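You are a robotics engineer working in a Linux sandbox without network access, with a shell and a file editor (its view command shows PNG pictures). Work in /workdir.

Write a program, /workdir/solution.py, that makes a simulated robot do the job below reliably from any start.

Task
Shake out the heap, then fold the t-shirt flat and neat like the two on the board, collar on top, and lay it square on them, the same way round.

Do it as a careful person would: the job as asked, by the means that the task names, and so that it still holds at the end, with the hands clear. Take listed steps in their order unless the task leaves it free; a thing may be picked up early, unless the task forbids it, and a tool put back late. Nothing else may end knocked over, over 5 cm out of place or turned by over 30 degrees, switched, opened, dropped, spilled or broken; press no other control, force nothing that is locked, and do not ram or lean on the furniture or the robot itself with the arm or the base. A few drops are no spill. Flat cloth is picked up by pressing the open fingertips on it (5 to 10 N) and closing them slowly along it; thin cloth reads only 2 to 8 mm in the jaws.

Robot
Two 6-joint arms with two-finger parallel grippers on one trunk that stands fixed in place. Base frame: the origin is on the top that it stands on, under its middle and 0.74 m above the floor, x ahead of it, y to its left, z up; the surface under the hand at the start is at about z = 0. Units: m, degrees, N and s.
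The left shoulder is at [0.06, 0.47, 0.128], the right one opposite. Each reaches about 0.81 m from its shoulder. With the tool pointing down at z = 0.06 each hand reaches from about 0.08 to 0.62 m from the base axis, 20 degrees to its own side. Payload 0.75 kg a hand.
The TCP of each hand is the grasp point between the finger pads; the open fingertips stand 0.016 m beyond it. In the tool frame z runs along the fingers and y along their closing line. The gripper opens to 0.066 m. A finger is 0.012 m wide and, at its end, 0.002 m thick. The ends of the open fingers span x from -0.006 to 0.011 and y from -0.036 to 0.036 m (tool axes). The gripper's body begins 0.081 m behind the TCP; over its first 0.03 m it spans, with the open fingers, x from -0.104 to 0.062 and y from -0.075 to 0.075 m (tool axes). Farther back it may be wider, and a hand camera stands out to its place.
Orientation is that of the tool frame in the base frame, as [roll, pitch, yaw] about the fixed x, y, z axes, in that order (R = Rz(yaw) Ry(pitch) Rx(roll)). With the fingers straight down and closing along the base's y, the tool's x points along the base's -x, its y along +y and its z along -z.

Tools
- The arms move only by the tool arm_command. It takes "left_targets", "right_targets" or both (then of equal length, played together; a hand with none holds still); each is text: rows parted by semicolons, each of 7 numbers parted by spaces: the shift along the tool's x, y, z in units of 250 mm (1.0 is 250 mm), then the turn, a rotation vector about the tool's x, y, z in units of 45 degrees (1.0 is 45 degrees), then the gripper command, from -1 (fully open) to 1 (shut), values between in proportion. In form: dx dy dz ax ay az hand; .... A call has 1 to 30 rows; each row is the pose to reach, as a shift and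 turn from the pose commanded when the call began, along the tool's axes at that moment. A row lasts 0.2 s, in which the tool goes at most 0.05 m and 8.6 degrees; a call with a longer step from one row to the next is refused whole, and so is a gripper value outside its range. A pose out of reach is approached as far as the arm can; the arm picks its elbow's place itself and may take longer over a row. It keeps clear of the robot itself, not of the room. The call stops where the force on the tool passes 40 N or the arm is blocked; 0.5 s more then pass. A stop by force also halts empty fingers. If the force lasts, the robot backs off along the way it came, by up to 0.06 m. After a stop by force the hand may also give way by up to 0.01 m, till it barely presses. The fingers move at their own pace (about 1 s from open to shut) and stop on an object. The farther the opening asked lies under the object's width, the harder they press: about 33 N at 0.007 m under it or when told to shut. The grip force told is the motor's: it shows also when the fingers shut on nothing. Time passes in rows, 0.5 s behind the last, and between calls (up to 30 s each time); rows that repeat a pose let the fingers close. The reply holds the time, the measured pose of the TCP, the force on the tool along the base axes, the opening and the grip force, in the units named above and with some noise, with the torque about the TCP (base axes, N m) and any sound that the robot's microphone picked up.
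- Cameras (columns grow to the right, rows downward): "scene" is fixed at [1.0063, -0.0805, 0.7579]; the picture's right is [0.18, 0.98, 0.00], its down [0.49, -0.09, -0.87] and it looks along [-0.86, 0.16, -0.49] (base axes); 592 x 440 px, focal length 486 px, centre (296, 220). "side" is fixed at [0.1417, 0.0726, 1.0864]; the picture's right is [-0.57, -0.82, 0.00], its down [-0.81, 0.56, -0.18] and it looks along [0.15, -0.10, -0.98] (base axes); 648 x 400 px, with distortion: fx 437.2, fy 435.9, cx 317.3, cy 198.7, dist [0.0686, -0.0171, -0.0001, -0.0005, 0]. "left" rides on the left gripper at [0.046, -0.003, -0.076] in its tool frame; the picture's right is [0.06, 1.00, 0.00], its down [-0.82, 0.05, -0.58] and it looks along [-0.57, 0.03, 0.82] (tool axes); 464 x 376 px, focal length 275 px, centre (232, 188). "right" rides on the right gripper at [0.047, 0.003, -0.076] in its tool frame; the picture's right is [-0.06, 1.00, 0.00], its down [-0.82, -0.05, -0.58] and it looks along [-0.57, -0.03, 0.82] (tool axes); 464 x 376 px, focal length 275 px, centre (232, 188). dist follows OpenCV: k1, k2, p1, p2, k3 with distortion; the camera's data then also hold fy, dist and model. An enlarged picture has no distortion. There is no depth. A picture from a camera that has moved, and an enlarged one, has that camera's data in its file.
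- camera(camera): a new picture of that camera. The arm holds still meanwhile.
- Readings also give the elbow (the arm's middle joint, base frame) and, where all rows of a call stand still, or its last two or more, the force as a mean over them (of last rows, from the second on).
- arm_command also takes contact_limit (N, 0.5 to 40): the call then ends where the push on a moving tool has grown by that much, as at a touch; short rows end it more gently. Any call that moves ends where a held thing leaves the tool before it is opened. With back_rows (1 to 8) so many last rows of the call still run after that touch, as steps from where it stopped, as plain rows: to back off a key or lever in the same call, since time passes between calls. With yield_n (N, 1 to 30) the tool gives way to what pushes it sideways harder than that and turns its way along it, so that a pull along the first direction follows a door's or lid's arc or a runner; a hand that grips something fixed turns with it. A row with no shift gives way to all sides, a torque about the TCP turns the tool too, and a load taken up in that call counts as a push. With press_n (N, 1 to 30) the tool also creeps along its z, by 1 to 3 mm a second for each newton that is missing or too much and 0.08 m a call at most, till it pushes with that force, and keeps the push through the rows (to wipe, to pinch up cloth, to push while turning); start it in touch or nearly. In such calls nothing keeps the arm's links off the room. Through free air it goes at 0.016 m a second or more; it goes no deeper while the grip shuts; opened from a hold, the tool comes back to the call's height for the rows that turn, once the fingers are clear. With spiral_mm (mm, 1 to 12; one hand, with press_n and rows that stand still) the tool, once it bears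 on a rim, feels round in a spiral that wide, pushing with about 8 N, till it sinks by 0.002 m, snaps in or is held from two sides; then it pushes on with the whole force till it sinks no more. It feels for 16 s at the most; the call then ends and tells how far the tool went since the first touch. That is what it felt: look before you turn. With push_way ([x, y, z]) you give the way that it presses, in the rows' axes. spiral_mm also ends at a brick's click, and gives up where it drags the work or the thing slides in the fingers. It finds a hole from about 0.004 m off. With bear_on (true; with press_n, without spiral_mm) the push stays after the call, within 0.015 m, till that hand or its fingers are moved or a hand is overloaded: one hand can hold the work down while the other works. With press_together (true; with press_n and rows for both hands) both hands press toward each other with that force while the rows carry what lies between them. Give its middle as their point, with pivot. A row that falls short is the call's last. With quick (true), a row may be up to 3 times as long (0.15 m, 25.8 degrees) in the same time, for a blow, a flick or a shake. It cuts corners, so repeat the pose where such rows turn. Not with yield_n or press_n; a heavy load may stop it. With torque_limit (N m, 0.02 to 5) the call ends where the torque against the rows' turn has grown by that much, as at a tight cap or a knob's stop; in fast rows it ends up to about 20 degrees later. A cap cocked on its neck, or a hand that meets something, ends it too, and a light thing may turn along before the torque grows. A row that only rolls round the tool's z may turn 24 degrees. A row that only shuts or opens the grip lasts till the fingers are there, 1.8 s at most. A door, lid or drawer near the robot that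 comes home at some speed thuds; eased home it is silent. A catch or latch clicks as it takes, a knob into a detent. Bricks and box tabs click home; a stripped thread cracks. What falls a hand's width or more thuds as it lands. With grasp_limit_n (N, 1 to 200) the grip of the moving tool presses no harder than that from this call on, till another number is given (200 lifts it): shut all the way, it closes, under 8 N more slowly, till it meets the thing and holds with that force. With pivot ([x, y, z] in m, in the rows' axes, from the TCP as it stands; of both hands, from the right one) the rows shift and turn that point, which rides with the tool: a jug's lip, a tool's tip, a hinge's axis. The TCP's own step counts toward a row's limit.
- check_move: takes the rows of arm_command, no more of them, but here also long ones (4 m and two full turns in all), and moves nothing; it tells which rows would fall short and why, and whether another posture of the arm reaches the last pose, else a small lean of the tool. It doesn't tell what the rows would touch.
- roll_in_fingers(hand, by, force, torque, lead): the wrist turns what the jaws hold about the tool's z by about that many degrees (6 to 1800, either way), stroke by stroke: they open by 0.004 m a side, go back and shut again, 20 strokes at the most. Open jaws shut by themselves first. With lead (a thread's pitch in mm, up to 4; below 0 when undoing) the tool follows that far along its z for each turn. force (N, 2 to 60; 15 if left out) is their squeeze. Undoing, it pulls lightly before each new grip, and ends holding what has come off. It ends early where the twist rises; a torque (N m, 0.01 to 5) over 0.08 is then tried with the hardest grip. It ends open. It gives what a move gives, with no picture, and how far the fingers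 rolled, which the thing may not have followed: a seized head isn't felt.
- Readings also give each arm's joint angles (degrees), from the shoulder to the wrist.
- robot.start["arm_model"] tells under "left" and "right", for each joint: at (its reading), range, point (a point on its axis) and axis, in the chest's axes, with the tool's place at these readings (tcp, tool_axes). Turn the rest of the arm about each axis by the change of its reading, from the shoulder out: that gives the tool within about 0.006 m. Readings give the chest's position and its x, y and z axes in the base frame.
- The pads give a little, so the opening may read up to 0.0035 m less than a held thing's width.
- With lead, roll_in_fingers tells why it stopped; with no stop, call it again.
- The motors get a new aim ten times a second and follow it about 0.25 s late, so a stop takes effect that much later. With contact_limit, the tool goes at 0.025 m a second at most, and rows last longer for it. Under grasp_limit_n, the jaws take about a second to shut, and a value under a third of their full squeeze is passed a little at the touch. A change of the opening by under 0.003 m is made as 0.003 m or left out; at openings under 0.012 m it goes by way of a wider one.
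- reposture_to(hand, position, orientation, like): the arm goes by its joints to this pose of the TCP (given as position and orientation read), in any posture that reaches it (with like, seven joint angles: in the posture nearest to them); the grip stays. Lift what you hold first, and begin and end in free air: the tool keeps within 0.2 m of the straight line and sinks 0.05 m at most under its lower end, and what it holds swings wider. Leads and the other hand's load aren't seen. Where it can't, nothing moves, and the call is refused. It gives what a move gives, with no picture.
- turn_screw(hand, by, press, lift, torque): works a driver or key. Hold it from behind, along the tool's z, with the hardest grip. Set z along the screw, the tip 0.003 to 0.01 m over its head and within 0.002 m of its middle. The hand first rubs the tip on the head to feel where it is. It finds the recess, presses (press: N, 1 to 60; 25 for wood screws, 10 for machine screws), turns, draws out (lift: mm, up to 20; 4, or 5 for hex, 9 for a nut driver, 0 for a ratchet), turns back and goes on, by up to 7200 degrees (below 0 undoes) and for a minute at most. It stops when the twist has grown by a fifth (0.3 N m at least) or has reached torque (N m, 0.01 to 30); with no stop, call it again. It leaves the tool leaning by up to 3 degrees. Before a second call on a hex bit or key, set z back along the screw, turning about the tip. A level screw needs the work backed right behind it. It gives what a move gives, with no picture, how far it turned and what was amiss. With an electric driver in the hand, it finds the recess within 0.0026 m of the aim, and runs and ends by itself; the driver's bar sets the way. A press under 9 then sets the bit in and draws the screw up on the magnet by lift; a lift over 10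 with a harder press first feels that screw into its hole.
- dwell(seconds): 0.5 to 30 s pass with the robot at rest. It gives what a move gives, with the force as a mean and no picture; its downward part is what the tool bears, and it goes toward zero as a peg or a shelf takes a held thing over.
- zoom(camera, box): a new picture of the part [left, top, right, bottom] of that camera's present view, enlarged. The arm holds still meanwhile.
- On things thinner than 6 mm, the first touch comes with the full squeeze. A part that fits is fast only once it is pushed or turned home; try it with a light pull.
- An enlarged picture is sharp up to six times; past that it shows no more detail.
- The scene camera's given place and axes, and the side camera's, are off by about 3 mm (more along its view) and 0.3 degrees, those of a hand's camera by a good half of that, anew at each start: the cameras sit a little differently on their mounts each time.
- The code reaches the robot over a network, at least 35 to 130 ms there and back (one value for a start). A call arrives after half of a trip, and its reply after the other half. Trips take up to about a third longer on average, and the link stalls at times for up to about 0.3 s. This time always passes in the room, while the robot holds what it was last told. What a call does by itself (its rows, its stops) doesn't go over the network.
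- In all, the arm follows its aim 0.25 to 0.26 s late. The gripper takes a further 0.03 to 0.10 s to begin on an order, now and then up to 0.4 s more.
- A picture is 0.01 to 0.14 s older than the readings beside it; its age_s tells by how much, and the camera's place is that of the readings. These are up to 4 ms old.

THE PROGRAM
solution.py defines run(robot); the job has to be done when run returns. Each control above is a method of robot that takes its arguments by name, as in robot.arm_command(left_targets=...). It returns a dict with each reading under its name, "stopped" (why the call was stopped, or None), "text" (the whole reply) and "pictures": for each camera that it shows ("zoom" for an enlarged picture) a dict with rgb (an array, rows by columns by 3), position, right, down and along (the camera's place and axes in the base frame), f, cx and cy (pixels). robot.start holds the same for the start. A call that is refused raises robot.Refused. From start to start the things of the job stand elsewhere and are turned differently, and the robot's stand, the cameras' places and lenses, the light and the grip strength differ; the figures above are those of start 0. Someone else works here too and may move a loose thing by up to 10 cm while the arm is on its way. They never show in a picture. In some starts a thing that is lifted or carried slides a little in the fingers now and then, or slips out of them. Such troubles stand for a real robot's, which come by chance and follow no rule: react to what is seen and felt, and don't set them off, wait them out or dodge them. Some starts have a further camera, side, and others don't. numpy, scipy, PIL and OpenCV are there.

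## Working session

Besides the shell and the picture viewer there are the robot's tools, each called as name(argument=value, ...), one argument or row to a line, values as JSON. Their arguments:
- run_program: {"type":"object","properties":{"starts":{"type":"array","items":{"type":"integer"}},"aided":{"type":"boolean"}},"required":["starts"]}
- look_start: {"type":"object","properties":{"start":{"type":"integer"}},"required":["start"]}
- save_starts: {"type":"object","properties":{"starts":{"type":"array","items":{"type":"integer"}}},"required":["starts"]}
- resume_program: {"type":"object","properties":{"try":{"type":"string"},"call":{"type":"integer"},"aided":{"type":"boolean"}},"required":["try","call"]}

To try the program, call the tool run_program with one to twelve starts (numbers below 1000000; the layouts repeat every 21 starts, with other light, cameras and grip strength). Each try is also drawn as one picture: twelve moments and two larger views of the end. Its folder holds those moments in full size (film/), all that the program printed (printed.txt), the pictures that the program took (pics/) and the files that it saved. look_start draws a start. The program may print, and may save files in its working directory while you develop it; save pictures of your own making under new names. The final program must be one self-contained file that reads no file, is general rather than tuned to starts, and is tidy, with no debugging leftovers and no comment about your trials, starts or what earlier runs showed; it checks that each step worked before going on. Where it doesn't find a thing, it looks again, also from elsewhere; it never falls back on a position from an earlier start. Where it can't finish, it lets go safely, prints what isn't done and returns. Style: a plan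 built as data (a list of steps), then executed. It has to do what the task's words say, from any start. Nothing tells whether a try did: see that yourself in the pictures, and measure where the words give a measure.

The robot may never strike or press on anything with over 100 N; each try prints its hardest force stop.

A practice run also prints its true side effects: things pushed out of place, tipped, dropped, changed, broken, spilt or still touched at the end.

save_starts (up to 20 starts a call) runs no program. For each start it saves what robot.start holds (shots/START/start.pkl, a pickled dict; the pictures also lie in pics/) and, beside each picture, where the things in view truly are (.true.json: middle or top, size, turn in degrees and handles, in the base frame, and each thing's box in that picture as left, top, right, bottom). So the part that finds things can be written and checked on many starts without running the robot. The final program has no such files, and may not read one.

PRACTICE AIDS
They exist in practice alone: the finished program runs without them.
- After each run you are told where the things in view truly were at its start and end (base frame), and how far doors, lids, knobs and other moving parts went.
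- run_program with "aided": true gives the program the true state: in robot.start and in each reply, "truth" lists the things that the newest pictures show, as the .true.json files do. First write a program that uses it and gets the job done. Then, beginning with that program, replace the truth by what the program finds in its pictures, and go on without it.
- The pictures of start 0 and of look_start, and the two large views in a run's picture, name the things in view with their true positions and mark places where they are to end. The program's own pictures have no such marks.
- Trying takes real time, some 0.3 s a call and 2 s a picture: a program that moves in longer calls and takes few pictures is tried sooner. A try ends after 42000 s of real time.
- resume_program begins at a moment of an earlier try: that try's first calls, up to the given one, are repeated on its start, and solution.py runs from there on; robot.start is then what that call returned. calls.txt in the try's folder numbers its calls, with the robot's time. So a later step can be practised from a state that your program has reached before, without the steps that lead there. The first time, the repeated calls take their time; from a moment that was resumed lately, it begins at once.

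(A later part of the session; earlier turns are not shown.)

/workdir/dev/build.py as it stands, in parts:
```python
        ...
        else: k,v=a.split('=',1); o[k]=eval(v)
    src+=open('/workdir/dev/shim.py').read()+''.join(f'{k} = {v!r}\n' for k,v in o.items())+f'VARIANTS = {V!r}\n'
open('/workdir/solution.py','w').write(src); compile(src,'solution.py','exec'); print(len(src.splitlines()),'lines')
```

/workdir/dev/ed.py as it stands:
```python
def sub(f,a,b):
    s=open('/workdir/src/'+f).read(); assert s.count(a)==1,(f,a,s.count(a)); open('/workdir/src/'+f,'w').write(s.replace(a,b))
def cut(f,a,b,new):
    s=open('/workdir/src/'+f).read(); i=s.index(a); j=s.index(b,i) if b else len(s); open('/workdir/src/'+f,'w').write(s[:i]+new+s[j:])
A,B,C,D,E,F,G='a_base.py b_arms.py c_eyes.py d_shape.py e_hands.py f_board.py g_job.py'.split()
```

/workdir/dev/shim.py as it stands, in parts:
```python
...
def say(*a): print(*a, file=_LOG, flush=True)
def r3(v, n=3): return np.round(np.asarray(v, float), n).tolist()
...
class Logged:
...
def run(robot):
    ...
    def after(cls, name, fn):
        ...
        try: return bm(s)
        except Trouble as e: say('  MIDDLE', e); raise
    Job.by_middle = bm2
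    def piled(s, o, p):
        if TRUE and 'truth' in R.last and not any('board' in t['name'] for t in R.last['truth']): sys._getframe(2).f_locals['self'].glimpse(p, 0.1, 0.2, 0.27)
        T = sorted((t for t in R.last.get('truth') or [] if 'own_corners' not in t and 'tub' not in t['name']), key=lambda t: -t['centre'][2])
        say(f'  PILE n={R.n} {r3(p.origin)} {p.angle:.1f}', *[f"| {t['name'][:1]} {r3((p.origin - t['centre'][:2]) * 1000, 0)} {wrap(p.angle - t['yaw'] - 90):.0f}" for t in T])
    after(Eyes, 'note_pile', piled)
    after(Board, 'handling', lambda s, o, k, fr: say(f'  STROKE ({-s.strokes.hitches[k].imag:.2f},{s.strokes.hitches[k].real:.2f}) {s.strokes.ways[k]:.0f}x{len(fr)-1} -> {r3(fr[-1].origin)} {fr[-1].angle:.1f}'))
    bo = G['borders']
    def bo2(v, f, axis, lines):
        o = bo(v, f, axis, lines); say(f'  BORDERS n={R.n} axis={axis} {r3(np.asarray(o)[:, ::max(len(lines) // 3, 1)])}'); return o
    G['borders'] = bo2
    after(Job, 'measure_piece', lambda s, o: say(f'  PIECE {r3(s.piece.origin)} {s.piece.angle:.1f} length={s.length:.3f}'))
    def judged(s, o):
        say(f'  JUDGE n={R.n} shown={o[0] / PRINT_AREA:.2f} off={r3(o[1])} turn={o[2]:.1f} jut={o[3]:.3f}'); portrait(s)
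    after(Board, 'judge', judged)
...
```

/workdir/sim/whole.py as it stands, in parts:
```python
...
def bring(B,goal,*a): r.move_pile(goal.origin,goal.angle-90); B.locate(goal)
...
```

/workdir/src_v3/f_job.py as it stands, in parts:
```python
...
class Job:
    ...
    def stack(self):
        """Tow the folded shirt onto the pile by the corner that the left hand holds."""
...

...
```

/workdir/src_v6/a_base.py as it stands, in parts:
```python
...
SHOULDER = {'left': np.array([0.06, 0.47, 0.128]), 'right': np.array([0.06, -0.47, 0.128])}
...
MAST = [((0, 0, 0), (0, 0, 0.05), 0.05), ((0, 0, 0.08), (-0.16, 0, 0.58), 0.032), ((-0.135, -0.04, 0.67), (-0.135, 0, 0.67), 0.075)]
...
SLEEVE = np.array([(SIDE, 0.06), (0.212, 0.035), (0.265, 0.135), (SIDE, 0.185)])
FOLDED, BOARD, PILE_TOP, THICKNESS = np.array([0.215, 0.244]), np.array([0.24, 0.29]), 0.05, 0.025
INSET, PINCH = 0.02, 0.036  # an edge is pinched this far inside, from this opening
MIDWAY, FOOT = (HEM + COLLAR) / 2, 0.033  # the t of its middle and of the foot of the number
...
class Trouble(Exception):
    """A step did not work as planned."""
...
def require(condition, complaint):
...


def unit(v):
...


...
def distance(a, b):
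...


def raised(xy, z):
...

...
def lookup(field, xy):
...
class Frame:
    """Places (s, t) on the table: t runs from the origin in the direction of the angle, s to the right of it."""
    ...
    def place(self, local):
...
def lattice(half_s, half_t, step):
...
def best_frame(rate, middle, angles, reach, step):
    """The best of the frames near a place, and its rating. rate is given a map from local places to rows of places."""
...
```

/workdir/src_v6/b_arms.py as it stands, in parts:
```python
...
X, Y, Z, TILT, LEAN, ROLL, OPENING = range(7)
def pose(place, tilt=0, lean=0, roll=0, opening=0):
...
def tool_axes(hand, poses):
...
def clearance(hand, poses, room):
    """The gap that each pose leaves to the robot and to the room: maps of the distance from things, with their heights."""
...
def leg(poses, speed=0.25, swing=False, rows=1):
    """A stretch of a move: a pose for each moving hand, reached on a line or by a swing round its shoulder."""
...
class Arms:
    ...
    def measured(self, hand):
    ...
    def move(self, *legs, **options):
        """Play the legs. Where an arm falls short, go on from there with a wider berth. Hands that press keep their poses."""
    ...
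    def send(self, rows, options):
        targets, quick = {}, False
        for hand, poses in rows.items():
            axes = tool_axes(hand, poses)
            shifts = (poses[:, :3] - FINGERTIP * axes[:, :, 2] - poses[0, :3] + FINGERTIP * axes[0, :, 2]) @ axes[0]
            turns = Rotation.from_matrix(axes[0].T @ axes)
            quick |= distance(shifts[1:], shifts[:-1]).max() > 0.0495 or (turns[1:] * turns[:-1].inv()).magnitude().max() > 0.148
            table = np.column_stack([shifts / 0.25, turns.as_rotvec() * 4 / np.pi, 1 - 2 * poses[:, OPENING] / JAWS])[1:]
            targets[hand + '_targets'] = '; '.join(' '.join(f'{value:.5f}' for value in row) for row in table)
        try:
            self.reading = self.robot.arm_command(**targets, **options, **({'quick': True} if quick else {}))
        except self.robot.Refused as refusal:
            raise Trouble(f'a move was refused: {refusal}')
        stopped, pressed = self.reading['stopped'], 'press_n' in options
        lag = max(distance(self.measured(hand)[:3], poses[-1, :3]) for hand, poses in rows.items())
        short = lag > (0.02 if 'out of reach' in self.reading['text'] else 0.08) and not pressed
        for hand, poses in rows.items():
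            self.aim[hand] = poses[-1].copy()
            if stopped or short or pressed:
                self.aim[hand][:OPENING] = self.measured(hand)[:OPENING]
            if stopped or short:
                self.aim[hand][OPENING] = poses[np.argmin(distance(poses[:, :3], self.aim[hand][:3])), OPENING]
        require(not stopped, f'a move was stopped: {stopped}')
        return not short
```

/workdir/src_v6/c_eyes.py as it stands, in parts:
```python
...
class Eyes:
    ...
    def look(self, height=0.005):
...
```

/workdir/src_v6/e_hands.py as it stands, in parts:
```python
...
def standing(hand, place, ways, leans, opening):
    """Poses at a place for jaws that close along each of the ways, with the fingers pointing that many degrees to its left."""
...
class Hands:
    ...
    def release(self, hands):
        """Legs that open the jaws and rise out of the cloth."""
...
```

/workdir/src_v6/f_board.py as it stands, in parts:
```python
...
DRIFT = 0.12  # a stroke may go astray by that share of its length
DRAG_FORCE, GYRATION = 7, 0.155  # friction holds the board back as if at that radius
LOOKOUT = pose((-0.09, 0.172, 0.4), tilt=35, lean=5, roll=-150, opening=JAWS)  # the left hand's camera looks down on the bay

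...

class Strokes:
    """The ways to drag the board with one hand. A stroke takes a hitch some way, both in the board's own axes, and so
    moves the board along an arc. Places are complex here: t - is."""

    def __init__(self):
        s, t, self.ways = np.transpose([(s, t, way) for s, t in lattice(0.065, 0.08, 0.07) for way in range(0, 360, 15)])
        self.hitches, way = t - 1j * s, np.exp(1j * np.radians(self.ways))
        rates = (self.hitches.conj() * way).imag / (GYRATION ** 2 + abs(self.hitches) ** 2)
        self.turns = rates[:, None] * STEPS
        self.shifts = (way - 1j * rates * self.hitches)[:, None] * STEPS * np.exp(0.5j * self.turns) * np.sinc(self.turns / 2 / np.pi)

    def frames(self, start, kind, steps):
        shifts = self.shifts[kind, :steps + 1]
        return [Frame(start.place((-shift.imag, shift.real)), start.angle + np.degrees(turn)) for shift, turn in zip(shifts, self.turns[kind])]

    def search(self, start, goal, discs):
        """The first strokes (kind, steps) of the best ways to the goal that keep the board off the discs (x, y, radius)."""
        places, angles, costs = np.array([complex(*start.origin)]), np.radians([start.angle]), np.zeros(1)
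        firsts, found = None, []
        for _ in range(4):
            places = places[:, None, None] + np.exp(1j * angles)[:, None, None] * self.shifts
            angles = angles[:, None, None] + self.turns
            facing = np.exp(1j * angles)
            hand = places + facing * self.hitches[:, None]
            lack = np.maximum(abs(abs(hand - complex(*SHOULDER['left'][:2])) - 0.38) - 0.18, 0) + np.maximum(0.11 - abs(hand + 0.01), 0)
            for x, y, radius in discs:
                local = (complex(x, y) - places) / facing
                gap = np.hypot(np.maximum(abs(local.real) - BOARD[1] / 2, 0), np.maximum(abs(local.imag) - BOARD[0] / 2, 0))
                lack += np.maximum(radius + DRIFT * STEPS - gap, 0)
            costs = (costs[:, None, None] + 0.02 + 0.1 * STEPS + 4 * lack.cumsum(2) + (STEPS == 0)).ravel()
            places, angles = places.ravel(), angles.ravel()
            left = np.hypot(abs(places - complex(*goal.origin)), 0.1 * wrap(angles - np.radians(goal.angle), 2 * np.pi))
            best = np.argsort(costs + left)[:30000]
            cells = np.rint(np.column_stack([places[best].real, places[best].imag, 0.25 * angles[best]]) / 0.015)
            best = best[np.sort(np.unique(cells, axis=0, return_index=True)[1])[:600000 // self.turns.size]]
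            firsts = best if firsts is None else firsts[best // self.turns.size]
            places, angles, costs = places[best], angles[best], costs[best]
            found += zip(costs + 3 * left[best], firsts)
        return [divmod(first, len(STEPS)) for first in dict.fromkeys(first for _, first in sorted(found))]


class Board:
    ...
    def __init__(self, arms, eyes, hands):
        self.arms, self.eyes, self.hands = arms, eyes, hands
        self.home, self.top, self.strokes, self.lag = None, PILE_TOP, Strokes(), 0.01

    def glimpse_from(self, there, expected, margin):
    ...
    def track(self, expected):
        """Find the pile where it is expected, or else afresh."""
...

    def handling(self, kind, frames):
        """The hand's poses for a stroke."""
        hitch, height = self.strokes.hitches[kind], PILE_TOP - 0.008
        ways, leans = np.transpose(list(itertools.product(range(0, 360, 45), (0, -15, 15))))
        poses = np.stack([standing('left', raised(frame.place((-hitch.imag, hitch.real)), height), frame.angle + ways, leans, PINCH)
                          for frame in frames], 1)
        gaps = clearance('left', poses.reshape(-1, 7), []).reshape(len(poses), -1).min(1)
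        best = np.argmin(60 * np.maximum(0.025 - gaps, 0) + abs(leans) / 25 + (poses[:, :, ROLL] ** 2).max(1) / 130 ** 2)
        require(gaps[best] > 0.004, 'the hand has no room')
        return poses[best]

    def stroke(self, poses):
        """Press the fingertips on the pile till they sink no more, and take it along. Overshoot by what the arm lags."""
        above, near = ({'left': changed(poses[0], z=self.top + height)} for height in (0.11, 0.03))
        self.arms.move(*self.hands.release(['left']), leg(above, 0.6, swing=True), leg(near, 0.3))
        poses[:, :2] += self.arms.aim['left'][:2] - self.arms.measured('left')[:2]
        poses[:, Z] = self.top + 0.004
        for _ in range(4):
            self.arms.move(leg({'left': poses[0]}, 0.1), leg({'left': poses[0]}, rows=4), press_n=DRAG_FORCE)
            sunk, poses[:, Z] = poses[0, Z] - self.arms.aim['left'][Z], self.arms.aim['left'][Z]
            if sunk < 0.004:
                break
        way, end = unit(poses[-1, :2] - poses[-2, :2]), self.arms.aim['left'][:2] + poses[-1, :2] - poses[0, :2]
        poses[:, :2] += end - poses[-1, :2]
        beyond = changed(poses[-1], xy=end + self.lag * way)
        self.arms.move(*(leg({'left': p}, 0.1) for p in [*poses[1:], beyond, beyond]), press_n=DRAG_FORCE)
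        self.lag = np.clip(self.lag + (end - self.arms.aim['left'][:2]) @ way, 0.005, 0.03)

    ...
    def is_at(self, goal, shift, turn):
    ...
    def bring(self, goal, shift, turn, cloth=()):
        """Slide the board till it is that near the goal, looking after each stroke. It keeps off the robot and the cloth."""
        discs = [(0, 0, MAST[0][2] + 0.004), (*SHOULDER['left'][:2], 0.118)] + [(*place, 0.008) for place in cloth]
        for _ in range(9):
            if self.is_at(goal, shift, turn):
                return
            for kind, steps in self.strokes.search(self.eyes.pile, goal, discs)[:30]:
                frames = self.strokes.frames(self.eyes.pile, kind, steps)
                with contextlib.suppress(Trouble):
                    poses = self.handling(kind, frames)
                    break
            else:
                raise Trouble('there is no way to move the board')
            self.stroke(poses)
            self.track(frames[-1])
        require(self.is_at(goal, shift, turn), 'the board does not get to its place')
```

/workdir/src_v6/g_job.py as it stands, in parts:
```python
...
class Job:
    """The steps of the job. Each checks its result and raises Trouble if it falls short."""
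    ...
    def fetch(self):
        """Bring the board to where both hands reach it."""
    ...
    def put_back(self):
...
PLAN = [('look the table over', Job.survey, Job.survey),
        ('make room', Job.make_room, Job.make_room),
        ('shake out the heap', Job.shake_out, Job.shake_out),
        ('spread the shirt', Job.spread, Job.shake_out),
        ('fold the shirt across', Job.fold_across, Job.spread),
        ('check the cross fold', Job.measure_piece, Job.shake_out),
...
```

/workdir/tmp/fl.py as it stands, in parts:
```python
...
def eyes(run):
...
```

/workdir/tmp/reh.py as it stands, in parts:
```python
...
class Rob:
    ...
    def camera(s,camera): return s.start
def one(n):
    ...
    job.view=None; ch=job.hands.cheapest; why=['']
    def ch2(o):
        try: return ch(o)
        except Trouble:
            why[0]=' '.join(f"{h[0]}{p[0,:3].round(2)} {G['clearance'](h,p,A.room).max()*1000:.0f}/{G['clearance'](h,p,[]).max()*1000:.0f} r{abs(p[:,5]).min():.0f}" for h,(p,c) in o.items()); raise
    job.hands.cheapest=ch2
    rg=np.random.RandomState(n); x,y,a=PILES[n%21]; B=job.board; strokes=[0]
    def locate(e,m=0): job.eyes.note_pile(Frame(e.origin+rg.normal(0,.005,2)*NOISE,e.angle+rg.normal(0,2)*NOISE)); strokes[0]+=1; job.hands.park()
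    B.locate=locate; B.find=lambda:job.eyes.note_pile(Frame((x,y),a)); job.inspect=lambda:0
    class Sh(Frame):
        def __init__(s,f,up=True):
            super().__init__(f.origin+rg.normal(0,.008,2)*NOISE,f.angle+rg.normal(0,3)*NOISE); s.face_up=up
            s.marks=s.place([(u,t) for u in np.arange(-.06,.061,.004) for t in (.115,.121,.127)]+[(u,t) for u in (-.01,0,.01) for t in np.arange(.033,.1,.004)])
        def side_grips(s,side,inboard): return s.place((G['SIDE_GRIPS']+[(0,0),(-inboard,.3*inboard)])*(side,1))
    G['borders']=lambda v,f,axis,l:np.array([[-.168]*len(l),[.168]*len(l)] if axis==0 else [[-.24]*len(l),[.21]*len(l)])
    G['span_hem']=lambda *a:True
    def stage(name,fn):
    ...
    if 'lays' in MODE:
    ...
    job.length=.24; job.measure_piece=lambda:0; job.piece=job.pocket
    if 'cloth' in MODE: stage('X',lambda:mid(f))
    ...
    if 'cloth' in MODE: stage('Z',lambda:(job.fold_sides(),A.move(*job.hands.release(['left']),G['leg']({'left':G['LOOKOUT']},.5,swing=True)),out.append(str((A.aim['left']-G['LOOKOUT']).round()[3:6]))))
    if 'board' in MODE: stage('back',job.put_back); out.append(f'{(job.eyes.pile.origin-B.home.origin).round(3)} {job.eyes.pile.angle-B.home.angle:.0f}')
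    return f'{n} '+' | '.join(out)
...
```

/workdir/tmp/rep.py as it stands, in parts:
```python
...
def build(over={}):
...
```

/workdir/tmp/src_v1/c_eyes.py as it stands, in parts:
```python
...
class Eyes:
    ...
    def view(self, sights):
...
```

```bash
cd /workdir; cat > /tmp/e1.py <<'E'
from ed import *
sub(A,"FOLDED, BOARD, PILE_TOP, THICKNESS = np.array([0.215, 0.244]), np.array([0.24, 0.29]), 0.05, 0.025\n",
      "FOLDED, PILE_TOP, THICKNESS = np.array([0.215, 0.244]), 0.05, 0.025\nBOARD, BOARD_TOP = np.array([0.24, 0.29]), 0.009\n")
sub(F,"DRAG_FORCE, GYRATION = 7, 0.155  # friction holds the board back as if at that radius\n",
      "DRAG_FORCE, GYRATION = 7, 0.2  # friction holds the board back as if at that radius\nRIM = 0.136  # the t of the board's bare rim, beyond the collars\n")
cut(F,"class Strokes:","        self.hitches, way = t",'''class Strokes:
    """The ways to drag the board with fingertips that press on a surface and lean. A stroke takes a hitch some way, both
    in the board's own axes, and so moves the board along an arc. Places are complex here: t - is."""

    def __init__(self, hitches, surface, closings, leans):
        self.surface, self.stances = surface, np.transpose(list(itertools.product(closings, leans)))
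        s, t, self.ways = np.transpose([(s, t, way) for s, t in hitches for way in range(0, 360, 15)])
''')
sub(F,"    def search(self, start, goal, discs):",'''    def hitch(self, kind):
        return -self.hitches[kind].imag, self.hitches[kind].real

    def poses(self, kind, frames):
        """The left hand's poses for a stroke through the frames."""
        ways, leans = self.stances
        ways, leans = np.r_[ways, ways + 180], np.r_[leans, -leans]
        poses = np.stack([standing('left', raised(frame.place(self.hitch(kind)), self.surface), frame.angle + ways, leans, 0.012)
                          for frame in frames], 1)
        gaps = clearance('left', poses.reshape(-1, 7), []).reshape(len(poses), -1).min(1)
        best = np.argmin(60 * np.maximum(0.025 - gaps, 0) + abs(abs(leans) - abs(leans[0])) / 25 + (poses[:, :, ROLL] ** 2).max(1) / 130 ** 2)
        require(gaps[best] > 0.004, 'the hand has no room')
        return poses[best]

    def search(self, start, goal, discs):''')
sub(F,"        self.home, self.top, self.strokes, self.lag = None, PILE_TOP, Strokes(), 0.01\n",
"""        self.home, self.top, self.lag = None, PILE_TOP, 0.01
        self.by_pile = Strokes(lattice(0.065, 0.08, 0.07), PILE_TOP, range(0, 180, 45), (0, -15, 15))
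        self.by_rim = Strokes([(s, RIM) for s in (-0.1, -0.05, 0, 0.05, 0.1)], BOARD_TOP, (90, 70, 110), (25, 15, 35))
""")
cut(F,"    def handling(self, kind, frames):","        way, end = unit(",'''    def rim_shift(self, hitch):
        """How far a hitch lies from where it was expected, as the board's wooden border shows to the hand just above it."""
        def rate(place):
            return lookup(closeness, place(border)).sum(1) - 100 * distance(place(hitch)[:, 0], pile.place(hitch))

        sight, pile, border = self.eyes.sight('left', BOARD_TOP), self.eyes.pile, lattice(*BOARD / 2, 0.005)
        red, yellow = sight.tint[..., 0] - sight.tint[..., 1], sight.tint[..., 1] - sight.tint[..., 2]
        wood = sight.seen & (yellow > 0.12) & (red > 0) & (red < 1.6 * yellow) & (sight.light > -0.9)
        closeness, border = ndimage.gaussian_filter(wood * 2.0, 1.5), border[(abs(border) > BOARD / 2 - 0.001).any(1)]
        board, rating = best_frame(rate, pile.origin, pile.angle + np.arange(-15, 15.1, 1.5), 0.05, 0.002)
        return (board.place(hitch) - pile.place(hitch)) * (rating > 8)

    def stroke(self, poses, hitch):
        """Press the fingertips down till they sink no more, and take the board along. Overshoot by what the arm lags."""
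        fingers = tool_axes('left', poses[:1])[0, :, 2]
        above, near = ({'left': poses[0] + pose(fingers / fingers[2] * height)} for height in (0.14, 0.045))
        self.arms.move(*self.hands.release(['left']), leg(above, 0.6, swing=True), leg(near, 0.3), leg(near))
        poses[:, :2] += self.arms.aim['left'][:2] - self.arms.measured('left')[:2] + (self.rim_shift(hitch) if hitch[1] == RIM else 0)
        poses[:, Z] += 0.004
        for _ in range(4):
            self.arms.move(leg({'left': poses[0]}, 0.1), leg({'left': poses[0]}, rows=4), press_n=DRAG_FORCE)
            sunk, poses[:, Z] = poses[0, Z] - self.arms.aim['left'][Z], self.arms.aim['left'][Z]
            if sunk < 0.004:
                break
''')
cut(F,"        \"\"\"Slide the board till it is that near the goal","        require(self.is_at(goal, shift, turn), 'the board does not",'''        """Slide the board till it is that near the goal, looking after each stroke. It keeps off the robot and the cloth.
        Once the shirt is on the pile, the fingers would spoil it there and take the rim instead."""
        discs = [(0, 0, MAST[0][2] + 0.004), (*SHOULDER['left'][:2], 0.118)] + [(*place, 0.008) for place in cloth]
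        strokes = self.by_rim if self.top > PILE_TOP else self.by_pile
        for _ in range(9):
            if self.is_at(goal, shift, turn):
                return
            for kind, steps in strokes.search(self.eyes.pile, goal, discs)[:30]:
                frames = strokes.frames(self.eyes.pile, kind, steps)
                with contextlib.suppress(Trouble):
                    poses = strokes.poses(kind, frames)
                    break
            else:
                raise Trouble('there is no way to move the board')
            self.stroke(poses, strokes.hitch(kind))
            self.track(frames[-1])
''')
sub(B,"            targets[hand + '_targets'] = ","            if 'push_way' in options:\n                options = dict(options, push_way=(options['push_way'] @ axes[0]).round(4).tolist())\n            targets[hand + '_targets'] = ")
s=open('/workdir/src/'+F).read().replace("press_n=DRAG_FORCE)","**DRAG)").replace("DRAG_FORCE, GYRATION = 7, 0.2  # friction","DRAG = dict(press_n=7, push_way=np.array([0, 0, -1]))\nGYRATION = 0.2  # friction")
open('/workdir/src/'+F,'w').write(s)
E
PYTHONPATH=dev python /tmp/e1.py; python - <<'E'
s=open('/workdir/dev/shim.py').read()
a=s.index("    after(Board, 'handling'"); b=s.index("\n",a)
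s=s[:a]+"""    after(Strokes, 'poses', lambda s, o, k, fr: say(f'  STROKE ({-s.hitches[k].imag:.2f},{s.hitches[k].real:.2f}) {s.ways[k]:.0f}x{len(fr)-1} -> {r3(fr[-1].origin)} {fr[-1].angle:.1f}'))
    after(Board, 'rim_shift', lambda s, o, h: say(f'  RIM n={R.n} shift={r3(s.eyes.pile.axes @ o)}', *[f"board={t['centre'][:2]},{t['yaw'] + 90}" for t in R.last.get('truth') or [] if 'board' in t['name']]))"""+s[b:]
open('/workdir/dev/shim.py','w').write(s)
E
sed -i "s/B.locate=locate; /B.locate=locate; B.rim_shift=lambda h:0; /; s/if 'board' in MODE: stage('back'/if 'board' in MODE: B.top=.075; stage('back'/" tmp/reh.py; cd tmp; time MODE=board python reh.py | cut -c1-250
```

```text
0 fetch 12 x4 | back -30l:[stroke, move][0.07 0.25 0.01][11 23 64] x3 | [0.003 0.003] -6
1 fetch 12 x5 | back -30l:[stroke, move][-0.03  0.26  0.01][21 15 34] x4 | [ 0.01  -0.006] 1
2 fetch 4 x6 | back -30l:[stroke, move][0.11 0.24 0.01][ 5 25 78] x4 | [-0.004 -0.003] -3
3 fetch 12 x4 | back -30l:[stroke, move][-0.07  0.28  0.01][23  9 20] x4 | [-0.02  -0.015] -6
4 fetch 12 x5 | back -30l:[stroke, move][0.02 0.26 0.01][ -2  25 -84] x3 | [0.001 0.007] -3
5 fetch 9 x5 | back -30l:[stroke, move][0.08 0.25 0.01][ 8 24 72] x4 | [0.008 0.008] -4
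6 fetch 12 x3 | back -30l:[stroke, move][0.11 0.24 0.01][-12  22 -59] x4 | [0.003 0.002] -0
7 fetch 12 x3 | back -30l:[stroke, move][0.12 0.24 0.01][-14  21 -55] x3 | [-0.005  0.004] -1
8 fetch 9 x6 | back -30l:[stroke, move][0.12 0.24 0.01][-16  20 -50] x5 | [0.008 0.003] -0
9 fetch 12 x5 | back -30l:[stroke, move][0.12 0.24 0.01][ 4 25 79] x3 | [-0.001  0.012] -1
10 fetch 12 x3 | back -30l:[stroke, move][0.08 0.24 0.01][-12  22 -61] x3 | [-0.004 -0.001] 2
11 fetch 12 x3 | back -30l:[stroke, move][-0.04  0.26  0.01][20 15 34] x3 | [-0.005  0.01 ] -1
12 fetch 12 x3 | back -30l:[stroke, move][0.04 0.25 0.01][ -5  25 -78] x2 | [ 0.01  -0.006] 5
13 fetch 12 x5 | back -30l:[stroke, move][0.09 0.25 0.01][ 9 24 69] x3 | [-0.018 -0.012] -7
14 fetch -1l:[stroke, move][-0.34  0.13  0.19][  0   0 -13] x5 | back -30l:[stroke, move][0.12 0.23 0.01][ 1 25 87] x5 | [ 0.009 -0.001] -1
15 fetch 10 x5 | back -30l:[stroke, move][0.07 0.24 0.01][ -9  23 -68] x4 | [-0.004 -0.012] -4
16 fetch 3 x5 | back -30l:[stroke, move][0.1  0.23 0.01][ 5 25 79] x5 | [0.003 0.002] -3
17 fetch -1l:[park, move][-0.06  0.1   0.17][ 0  0 95] x5 | back -30l:[stroke, move][0.1  0.24 0.01][ 6 24 75] x3 | [0.005 0.008] -6
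18 fetch 12 x5 | back -30l:[stroke, move][0.11 0.23 0.01][-14  21 -54] x4 | [ 0.008 -0.   ] -8
19 fetch 8 x5 | back -30l:[stroke, move][0.07 0.24 0.01][10 23 66] x3 | [0.008 0.004] 2
20 fetch 9 x3 | back -30l:[stroke, move][0.03 0.25 0.01][15 20 53] x2 | [-0.005 -0.   ] -7
real	0m44.950s
user	1m22.320s
sys	0m2.752s
```

```bash
cd /workdir; cat > dev/p20.py <<'E'


def p_fetch(job):
    job.look(); job.view.cloth[:] = False; job.view.cloth[5:9, 5:9] = True
    job.fetch()
    job.board.top = PILE_TOP + 0.0001
    DRAG['press_n'] = FORCE
    move = job.arms.move
    def move2(*legs, **options):
        move(*legs, **options)
        if 'press_n' in options:
            r = job.arms.robot.camera(camera='left')
            say('  AT', r3(job.arms.measured('left')), *[f"{t['name'][:1]}={t['centre'][:2]},{t['yaw'] + 90}" for t in r.get('truth') or [] if 'board' in t['name'] or 'folded' in t['name']])
    job.arms.move = move2
def p_again(job):
    job.board.bring(Frame((-0.03, 0.19), 0), 0.03, 12)
def p_back(job):
    job.put_back()
Job.p_fetch, Job.p_again, Job.p_back = p_fetch, p_again, p_back
PLAN[:] = [PLAN[0], ('fetch', p_fetch, p_fetch), ('back', p_back, p_back), ('again', p_again, p_again), PLAN[-1]]
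SETBACKS, FORCE = 3, 7
E
python - <<'E'
s=open('/workdir/dev/build.py').read()
s=s.replace("    src+=open('/workdir/dev/shim.py')","    if 'TAIL' in o: src+=open('/workdir/dev/'+o['TAIL']).read()\n    src+=open('/workdir/dev/shim.py')")
open('/workdir/dev/build.py','w').write(s)
E
python dev/build.py dev CAP=25 "TAIL='p20.py'" 1:FORCE=5 8:FORCE=5 17:FORCE=5 2:FORCE=10 13:FORCE=10 18:FORCE=10; sed -n 1,30p sim/whole.py | cut -c1-200
```

```text
1637 lines
import sys,os
os.environ['OPENBLAS_NUM_THREADS']='1'
sys.path[:0]=['/workdir/sim','/workdir/tmp']
from fake import Fake
import numpy as np
os.makedirs('/workdir/tmp/w',exist_ok=True); os.chdir('/workdir/tmp/w'); G={}; exec(compile(open('/workdir/solution.py').read(),'solution.py','exec'),G)
G['HEAP_TOP']=.035; G['SETBACKS']=3
for a in sys.argv[3:]: k,v=a.split('=',1); G[k]=eval(v)
r=Fake(int(sys.argv[1]),int(sys.argv[2]),None,ghost=2,bend=.008,comp=.12)
def bring(B,goal,*a): r.move_pile(goal.origin,goal.angle-90); B.locate(goal)
G['Board'].bring=bring; G['Board'].find=lambda B:B.eyes.note_pile(G['Frame'](r.pile[:2],r.pyaw+90))
G['run'](r); print(r.notes,r.score())
```

run_program(
  starts=[0,1,2,4,5,8,13,15,16,17,18,20],
  aided=true,
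)

```text
start 0: the program ran to its end; ended at 159 s after 137 calls; force stops 5, the hardest at 70 N; side effects: shirt board was pushed out of place; picture: runs/020_start0/film.png
truly, at the start (base frame, m): junior t-shirt middle [-0.008, -0.164, 0.035], its own corners (two of the hem, then the upper outer ends) [[-0.068, -0.217, 0.002], [-0.027, -0.151, 0.001], [0.073, -0.221, 0.001], [-0.102, -0.155, 0.003]], the middle of its top edge [0.094, -0.136, 0.002], 17% lying open; shirt tub middle [0.428, -0.277, 0.045], turned 36.0 degrees
truly, at the end (base frame, m): junior t-shirt middle [-0.008, -0.164, 0.035], its own corners (two of the hem, then the upper outer ends) [[-0.068, -0.217, 0.002], [-0.027, -0.151, 0.001], [0.073, -0.221, 0.001], [-0.102, -0.155, 0.003]], the middle of its top edge [0.094, -0.136, 0.002], 17% lying open; shirt tub middle [0.428, -0.277, 0.045], turned 36.0 degrees
variant {}
t=87 n=71 Could not back: a move was stopped: stopped in row 5 (left hand): the force on the tool passed its limit at 70 N (the readings are from after the stop); the commanded pose is now the measured one.
t=104 n=88 Could not back: a move was stopped: stopped in row 5 (left hand): the force on the tool passed its limit at 50 N (the readings are from after the stop); the commanded pose is now the measured one.
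t=120 n=103 Could not back: a move was stopped: stopped in row 5 (left hand): the force on the tool passed its limit at 52 N (the readings are from after the stop); the commanded pose is now the measured one.
t=136 n=118 Could not back: a move was stopped: stopped in row 5 (left hand): the force on the tool passed its limit at 58 N (the readings are from after the stop); the commanded pose is now the measured one.
Not done: back, again, put the board back.
t=159 calls=137 wall=9 min

start 1: the program ran to its end; ended at 110 s after 89 calls; force stops 5, the hardest at 73 N; side effects: shirt board was pushed out of place; picture: runs/020_start1/film.png
truly, at the start (base frame, m): junior t-shirt middle [0.027, -0.199, 0.035], its own corners (two of the hem, then the upper outer ends) [[-0.033, -0.253, 0.002], [0.008, -0.186, 0.001], [0.109, -0.256, 0.001], [-0.067, -0.19, 0.003]], the middle of its top edge [0.13, -0.172, 0.002], 17% lying open; shirt tub middle [0.446, -0.274, 0.045], turned 38.0 degrees
truly, at the end (base frame, m): junior t-shirt middle [0.027, -0.199, 0.035], its own corners (two of the hem, then the upper outer ends) [[-0.033, -0.253, 0.002], [0.008, -0.186, 0.001], [0.109, -0.256, 0.001], [-0.067, -0.19, 0.003]], the middle of its top edge [0.13, -0.172, 0.002], 17% lying open; shirt tub middle [0.446, -0.274, 0.045], turned 38.0 degrees
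variant {'FORCE': 5}
t=76 n=54 Could not back: a move was stopped: stopped in row 5 (left hand): the force on the tool passed its limit at 73 N (the readings are from after the stop); the commanded pose is now the measured one.
t=80 n=58 Could not back: a move was stopped: stopped in row 5 (left hand): the force on the tool passed its limit at 61 N (the readings are from after the stop); the commanded pose is now the measured one.
t=88 n=66 Could not back: a move was stopped: stopped in row 2 (left hand): the force on the tool passed its limit at 65 N (the readings are from after the stop); the commanded pose is now the measured one.
t=95 n=74 Could not back: a move was stopped: stopped in row 3 (left hand): the force on the tool passed its limit at 71 N (the readings are from after the stop); the commanded pose is now the measured one.
Not done: back, again, put the board back.
t=110 calls=89 wall=6 min

start 2: the program ran to its end; ended at 270 s after 240 calls; force stops 4, the hardest at 56 N; side effects: shirt board was pushed out of place; picture: runs/020_start2/film.png
truly, at the start (base frame, m): junior t-shirt middle [0.027, -0.199, 0.035], its own corners (two of the hem, then the upper outer ends) [[-0.033, -0.253, 0.002], [0.008, -0.186, 0.001], [0.109, -0.256, 0.001], [-0.067, -0.19, 0.003]], the middle of its top edge [0.13, -0.172, 0.002], 17% lying open; shirt tub middle [0.463, -0.283, 0.045], turned 43.0 degrees
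truly, at the end (base frame, m): junior t-shirt middle [0.027, -0.199, 0.035], its own corners (two of the hem, then the upper outer ends) [[-0.033, -0.253, 0.002], [0.008, -0.186, 0.001], [0.109, -0.256, 0.001], [-0.067, -0.19, 0.003]], the middle of its top edge [0.13, -0.172, 0.002], 17% lying open; folded junior t-shirt middle [-0.424, 0.228, 0.04], turned -58.0 degrees; folded junior t-shirt middle [-0.427, 0.229, 0.019], turned -58.0 degrees; shirt board middle [-0.433, 0.23, 0.005], turned -57.0 degrees; shirt tub middle [0.463, -0.283, 0.045], turned 43.0 degrees
variant {'FORCE': 10}
t=96 n=76 Could not back: a move was stopped: stopped in row 7 (left hand): the force on the tool passed its limit at 42 N (the readings are from after the stop); the commanded pose is now the measured one.
t=165 n=142 Could not back: a move was stopped: stopped in row 5 (left hand): the force on the tool passed its limit at 56 N (the readings are from after the stop); the commanded pose is now the measured one.
t=188 n=163 Could not back: a move was stopped: stopped in row 4 (left hand): the force on the tool passed its limit at 52 N (the readings are from after the stop); the commanded pose is now the measured one.
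t=222 n=197 Could not back: a move was stopped: stopped in row 5 (left hand): the force on the tool passed its limit at 49 N (the readings are from after the stop); the commanded pose is now the measured one.
Not done: back, again, put the board back.
t=269 calls=240 wall=14 min

start 4: the program ran to its end; ended at 124 s after 99 calls; force stops 5, the hardest at 59 N; side effects: shirt board was pushed out of place; picture: runs/020_start4/film.png
truly, at the start (base frame, m): junior t-shirt middle [-0.041, -0.155, 0.035], its own corners (two of the hem, then the upper outer ends) [[0.019, -0.101, 0.002], [-0.022, -0.167, 0.001], [-0.123, -0.097, 0.001], [0.053, -0.164, 0.003]], the middle of its top edge [-0.144, -0.182, 0.002], 17% lying open; shirt tub middle [0.355, -0.306, 0.045], turned 42.0 degrees
truly, at the end (base frame, m): junior t-shirt middle [-0.041, -0.155, 0.035], its own corners (two of the hem, then the upper outer ends) [[0.019, -0.101, 0.002], [-0.022, -0.167, 0.001], [-0.123, -0.097, 0.001], [0.053, -0.164, 0.003]], the middle of its top edge [-0.144, -0.182, 0.002], 17% lying open; shirt tub middle [0.355, -0.306, 0.045], turned 42.0 degrees
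variant {}
t=57 n=44 Could not fetch: a move was stopped: stopped in row 5 (left hand): the force on the tool passed its limit at 40 N (the readings are from after the stop); the commanded pose is now the measured one.
t=94 n=74 Could not back: a move was stopped: stopped in row 5 (left hand): the force on the tool passed its limit at 48 N (the readings are from after the stop); the commanded pose is now the measured one.
t=99 n=78 Could not back: a move was stopped: stopped in row 6 (left hand): the force on the tool passed its limit at 46 N (the readings are from after the stop); the commanded pose is now the measured one.
t=104 n=82 Could not back: a move was stopped: stopped in row 6 (left hand): the force on the tool passed its limit at 49 N (the readings are from after the stop); the commanded pose is now the measured one.
Not done: back, again, put the board back.
t=124 calls=99 wall=7 min

start 5: the program ran to its end; ended at 458 s after 371 calls; force stops 5, the hardest at 47 N; side effects: shirt board was pushed out of place; picture: runs/020_start5/film.png
truly, at the start (base frame, m): junior t-shirt middle [-0.041, -0.155, 0.035], its own corners (two of the hem, then the upper outer ends) [[0.019, -0.101, 0.002], [-0.022, -0.167, 0.001], [-0.123, -0.097, 0.001], [0.053, -0.164, 0.003]], the middle of its top edge [-0.144, -0.182, 0.002], 17% lying open; shirt tub middle [0.37, -0.245, 0.045], turned 48.0 degrees
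truly, at the end (base frame, m): junior t-shirt middle [-0.041, -0.155, 0.035], its own corners (two of the hem, then the upper outer ends) [[0.019, -0.101, 0.002], [-0.022, -0.167, 0.001], [-0.123, -0.097, 0.001], [0.053, -0.164, 0.003]], the middle of its top edge [-0.144, -0.182, 0.002], 17% lying open; shirt tub middle [0.37, -0.245, 0.045], turned 48.0 degrees
variant {}
t=119 n=86 Could not back: a move was stopped: stopped in row 5 (left hand): the force on the tool passed its limit at 45 N (the readings are from after the stop); the commanded pose is now the measured one.
t=221 n=169 Could not back: a move was stopped: stopped in row 5 (left hand): the force on the tool passed its limit at 46 N (the readings are from after the stop); the commanded pose is now the measured one.
t=289 n=227 Could not back: a move was stopped: stopped in row 5 (left hand): the force on the tool passed its limit at 45 N (the readings are from after the stop); the commanded pose is now the measured one.
t=334 n=265 Could not back: a move was stopped: stopped in row 6 (left hand): the force on the tool passed its limit at 47 N (the readings are from after the stop); the commanded pose is now the measured one.
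Not done: back, again, put the board back.
t=458 calls=371 wall=24 min

start 8: the program ran to its end; ended at 129 s after 102 calls; force stops 5, the hardest at 52 N; side effects: shirt board was pushed out of place; picture: runs/020_start8/film.png
truly, at the start (base frame, m): junior t-shirt middle [0.027, -0.199, 0.035], its own corners (two of the hem, then the upper outer ends) [[-0.033, -0.253, 0.002], [0.008, -0.186, 0.001], [0.109, -0.256, 0.001], [-0.067, -0.19, 0.003]], the middle of its top edge [0.13, -0.172, 0.002], 17% lying open; shirt tub middle [0.458, -0.271, 0.045], turned 57.0 degrees
truly, at the end (base frame, m): junior t-shirt middle [0.027, -0.199, 0.035], its own corners (two of the hem, then the upper outer ends) [[-0.033, -0.253, 0.002], [0.008, -0.186, 0.001], [0.109, -0.256, 0.001], [-0.067, -0.19, 0.003]], the middle of its top edge [0.13, -0.172, 0.002], 17% lying open; shirt tub middle [0.458, -0.271, 0.045], turned 57.0 degrees
variant {'FORCE': 5}
t=93 n=70 Could not back: a move was stopped: stopped in row 2 (left hand): the force on the tool passed its limit at 50 N (the readings are from after the stop); the commanded pose is now the measured one.
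t=101 n=78 Could not back: a move was stopped: stopped in row 3 (left hand): the force on the tool passed its limit at 48 N (the readings are from after the stop); the commanded pose is now the measured one.
t=106 n=82 Could not back: a move was stopped: stopped in row 7 (left hand): the force on the tool passed its limit at 52 N (the readings are from after the stop); the commanded pose is now the measured one.
t=114 n=90 Could not back: a move was stopped: stopped in row 3 (left hand): the force on the tool passed its limit at 49 N (the readings are from after the stop); the commanded pose is now the measured one.
Not done: back, again, put the board back.
t=129 calls=102 wall=7 min

start 13: the program ran to its end; ended at 134 s after 122 calls; force stops 1, the hardest at 43 N; side effects: shirt board was pushed out of place; picture: runs/020_start13/film.png
truly, at the start (base frame, m): junior t-shirt middle [0.027, -0.199, 0.035], its own corners (two of the hem, then the upper outer ends) [[-0.033, -0.253, 0.002], [0.008, -0.186, 0.001], [0.109, -0.256, 0.001], [-0.067, -0.19, 0.003]], the middle of its top edge [0.13, -0.172, 0.002], 17% lying open; shirt tub middle [0.421, -0.289, 0.045], turned 22.0 degrees
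truly, at the end (base frame, m): junior t-shirt middle [0.027, -0.199, 0.035], its own corners (two of the hem, then the upper outer ends) [[-0.033, -0.253, 0.002], [0.008, -0.186, 0.001], [0.109, -0.256, 0.001], [-0.067, -0.19, 0.003]], the middle of its top edge [0.13, -0.172, 0.002], 17% lying open; folded junior t-shirt middle [-0.175, 0.163, 0.04], turned -60.0 degrees; folded junior t-shirt middle [-0.18, 0.165, 0.019], turned -61.0 degrees; shirt board middle [-0.178, 0.162, 0.005], turned -60.0 degrees; shirt tub middle [0.421, -0.289, 0.045], turned 22.0 degrees
variant {'FORCE': 10}
t=86 n=63 Could not back: a move was stopped: stopped in row 6 (left hand): the force on the tool passed its limit at 43 N (the readings are from after the stop); the commanded pose is now the measured one.
t=121 n=102 Could not back: the pile is not found.
t=124 n=106 Could not back: a move fell short.
t=126 n=110 Could not back: a move fell short.
Not done: back, again, put the board back.
t=134 calls=122 wall=8 min

start 15: the program ran to its end; ended at 113 s after 85 calls; force stops 5, the hardest at 46 N; side effects: shirt board was pushed out of place; picture: runs/020_start15/film.png
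truly, at the start (base frame, m): junior t-shirt middle [0.027, -0.199, 0.035], its own corners (two of the hem, then the upper outer ends) [[-0.033, -0.253, 0.002], [0.008, -0.186, 0.001], [0.109, -0.256, 0.001], [-0.067, -0.19, 0.003]], the middle of its top edge [0.13, -0.172, 0.002], 17% lying open; shirt tub middle [0.475, -0.32, 0.045], turned 38.0 degrees
truly, at the end (base frame, m): junior t-shirt middle [0.027, -0.199, 0.035], its own corners (two of the hem, then the upper outer ends) [[-0.033, -0.253, 0.002], [0.008, -0.186, 0.001], [0.109, -0.256, 0.001], [-0.067, -0.19, 0.003]], the middle of its top edge [0.13, -0.172, 0.002], 17% lying open; shirt tub middle [0.475, -0.32, 0.045], turned 38.0 degrees
variant {}
t=67 n=48 Could not back: a move was stopped: stopped in row 12 (left hand): the force on the tool passed its limit at 40 N (the readings are from after the stop); the commanded pose is now the measured one.
t=77 n=56 Could not back: a move was stopped: stopped in row 13 (left hand): the force on the tool passed its limit at 43 N (the readings are from after the stop); the commanded pose is now the measured one.
t=86 n=64 Could not back: a move was stopped: stopped in row 13 (left hand): the force on the tool passed its limit at 46 N (the readings are from after the stop); the commanded pose is now the measured one.
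t=96 n=72 Could not back: a move was stopped: stopped in row 12 (left hand): the force on the tool passed its limit at 40 N (the readings are from after the stop); the commanded pose is now the measured one.
Not done: back, again, put the board back.
t=113 calls=85 wall=6 min

start 16: the program ran to its end; ended at 180 s after 137 calls; force stops 5, the hardest at 54 N; side effects: shirt board was pushed out of place; picture: runs/020_start16/film.png
truly, at the start (base frame, m): junior t-shirt middle [-0.041, -0.155, 0.035], its own corners (two of the hem, then the upper outer ends) [[0.019, -0.101, 0.002], [-0.022, -0.167, 0.001], [-0.123, -0.097, 0.001], [0.053, -0.164, 0.003]], the middle of its top edge [-0.144, -0.182, 0.002], 17% lying open; shirt tub middle [0.395, -0.258, 0.045], turned 40.0 degrees
truly, at the end (base frame, m): junior t-shirt middle [-0.041, -0.155, 0.035], its own corners (two of the hem, then the upper outer ends) [[0.019, -0.101, 0.002], [-0.022, -0.167, 0.001], [-0.123, -0.097, 0.001], [0.053, -0.164, 0.003]], the middle of its top edge [-0.144, -0.182, 0.002], 17% lying open; shirt tub middle [0.395, -0.258, 0.045], turned 40.0 degrees
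variant {}
t=141 n=102 Could not back: a move was stopped: stopped in row 6 (left hand): the force on the tool passed its limit at 54 N (the readings are from after the stop); the commanded pose is now the measured one.
t=150 n=110 Could not back: a move was stopped: stopped in row 3 (left hand): the force on the tool passed its limit at 49 N (the readings are from after the stop); the commanded pose is now the measured one.
t=155 n=114 Could not back: a move was stopped: stopped in row 7 (left hand): the force on the tool passed its limit at 43 N (the readings are from after the stop); the commanded pose is now the measured one.
t=163 n=122 Could not back: a move was stopped: stopped in row 3 (left hand): the force on the tool passed its limit at 49 N (the readings are from after the stop); the commanded pose is now the measured one.
Not done: back, again, put the board back.
t=180 calls=137 wall=10 min

start 17: the program ran to its end; ended at 269 s after 222 calls; force stops 4, the hardest at 50 N; side effects: shirt board was pushed out of place; picture: runs/020_start17/film.png
truly, at the start (base frame, m): junior t-shirt middle [-0.041, -0.155, 0.035], its own corners (two of the hem, then the upper outer ends) [[0.019, -0.101, 0.002], [-0.022, -0.167, 0.001], [-0.123, -0.097, 0.001], [0.053, -0.164, 0.003]], the middle of its top edge [-0.144, -0.182, 0.002], 17% lying open; shirt tub middle [0.364, -0.245, 0.045], turned 47.0 degrees
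truly, at the end (base frame, m): junior t-shirt middle [-0.041, -0.155, 0.035], its own corners (two of the hem, then the upper outer ends) [[0.019, -0.101, 0.002], [-0.022, -0.167, 0.001], [-0.123, -0.097, 0.001], [0.053, -0.164, 0.003]], the middle of its top edge [-0.144, -0.182, 0.002], 17% lying open; shirt tub middle [0.364, -0.245, 0.045], turned 47.0 degrees
variant {'FORCE': 5}
t=187 n=150 Could not back: the board does not get to its place.
t=207 n=167 Could not back: a move was stopped: stopped in row 6 (left hand): the force on the tool passed its limit at 42 N (the readings are from after the stop); the commanded pose is now the measured one.
t=224 n=183 Could not back: a move was stopped: stopped in row 5 (left hand): the force on the tool passed its limit at 50 N (the readings are from after the stop); the commanded pose is now the measured one.
t=242 n=199 Could not back: a move was stopped: stopped in row 5 (left hand): the force on the tool passed its limit at 48 N (the readings are from after the stop); the commanded pose is now the measured one.
Not done: back, again, put the board back.
t=269 calls=222 wall=14 min

start 18: the program ran to its end; ended at 116 s after 84 calls; force stops 5, the hardest at 45 N; side effects: shirt board was pushed out of place; picture: runs/020_start18/film.png
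truly, at the start (base frame, m): junior t-shirt middle [-0.041, -0.155, 0.035], its own corners (two of the hem, then the upper outer ends) [[0.019, -0.101, 0.002], [-0.022, -0.167, 0.001], [-0.123, -0.097, 0.001], [0.053, -0.164, 0.003]], the middle of its top edge [-0.144, -0.182, 0.002], 17% lying open; shirt tub middle [0.341, -0.228, 0.045], turned 42.0 degrees
truly, at the end (base frame, m): junior t-shirt middle [-0.041, -0.155, 0.035], its own corners (two of the hem, then the upper outer ends) [[0.019, -0.101, 0.002], [-0.022, -0.167, 0.001], [-0.123, -0.097, 0.001], [0.053, -0.164, 0.003]], the middle of its top edge [-0.144, -0.182, 0.002], 17% lying open; shirt tub middle [0.341, -0.228, 0.045], turned 42.0 degrees
variant {'FORCE': 10}
t=75 n=51 Could not back: a move was stopped: stopped in row 5 (left hand): the force on the tool passed its limit at 44 N (the readings are from after the stop); the commanded pose is now the measured one.
t=80 n=55 Could not back: a move was stopped: stopped in row 6 (left hand): the force on the tool passed its limit at 40 N (the readings are from after the stop); the commanded pose is now the measured one.
t=84 n=59 Could not back: a move was stopped: stopped in row 6 (left hand): the force on the tool passed its limit at 40 N (the readings are from after the stop); the commanded pose is now the measured one.
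t=89 n=63 Could not back: a move was stopped: stopped in row 6 (left hand): the force on the tool passed its limit at 45 N (the readings are from after the stop); the commanded pose is now the measured one.
Not done: back, again, put the board back.
t=116 calls=84 wall=7 min

start 20: the program ran to its end; ended at 122 s after 91 calls; force stops 5, the hardest at 58 N; side effects: none; picture: runs/020_start20/film.png
truly, at the start (base frame, m): junior t-shirt middle [-0.041, -0.155, 0.035], its own corners (two of the hem, then the upper outer ends) [[0.019, -0.101, 0.002], [-0.022, -0.167, 0.001], [-0.123, -0.097, 0.001], [0.053, -0.164, 0.003]], the middle of its top edge [-0.144, -0.182, 0.002], 17% lying open; shirt tub middle [0.368, -0.259, 0.045], turned 44.0 degrees
truly, at the end (base frame, m): junior t-shirt middle [-0.041, -0.155, 0.035], its own corners (two of the hem, then the upper outer ends) [[0.019, -0.101, 0.002], [-0.022, -0.167, 0.001], [-0.123, -0.097, 0.001], [0.053, -0.164, 0.003]], the middle of its top edge [-0.144, -0.182, 0.002], 17% lying open; shirt tub middle [0.368, -0.259, 0.045], turned 44.0 degrees
variant {}
t=94 n=68 Could not back: a move was stopped: stopped in row 6 (left hand): the force on the tool passed its limit at 58 N (the readings are from after the stop); the commanded pose is now the measured one.
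t=99 n=72 Could not back: a move was stopped: stopped in row 6 (left hand): the force on the tool passed its limit at 50 N (the readings are from after the stop); the commanded pose is now the measured one.
t=103 n=76 Could not back: a move was stopped: stopped in row 6 (left hand): the force on the tool passed its limit at 56 N (the readings are from after the stop); the commanded pose is now the measured one.
t=108 n=80 Could not back: a move was stopped: stopped in row 6 (left hand): the force on the tool passed its limit at 51 N (the readings are from after the stop); the commanded pose is now the measured one.
Not done: back, again, put the board back.
t=122 calls=91 wall=6 min
```

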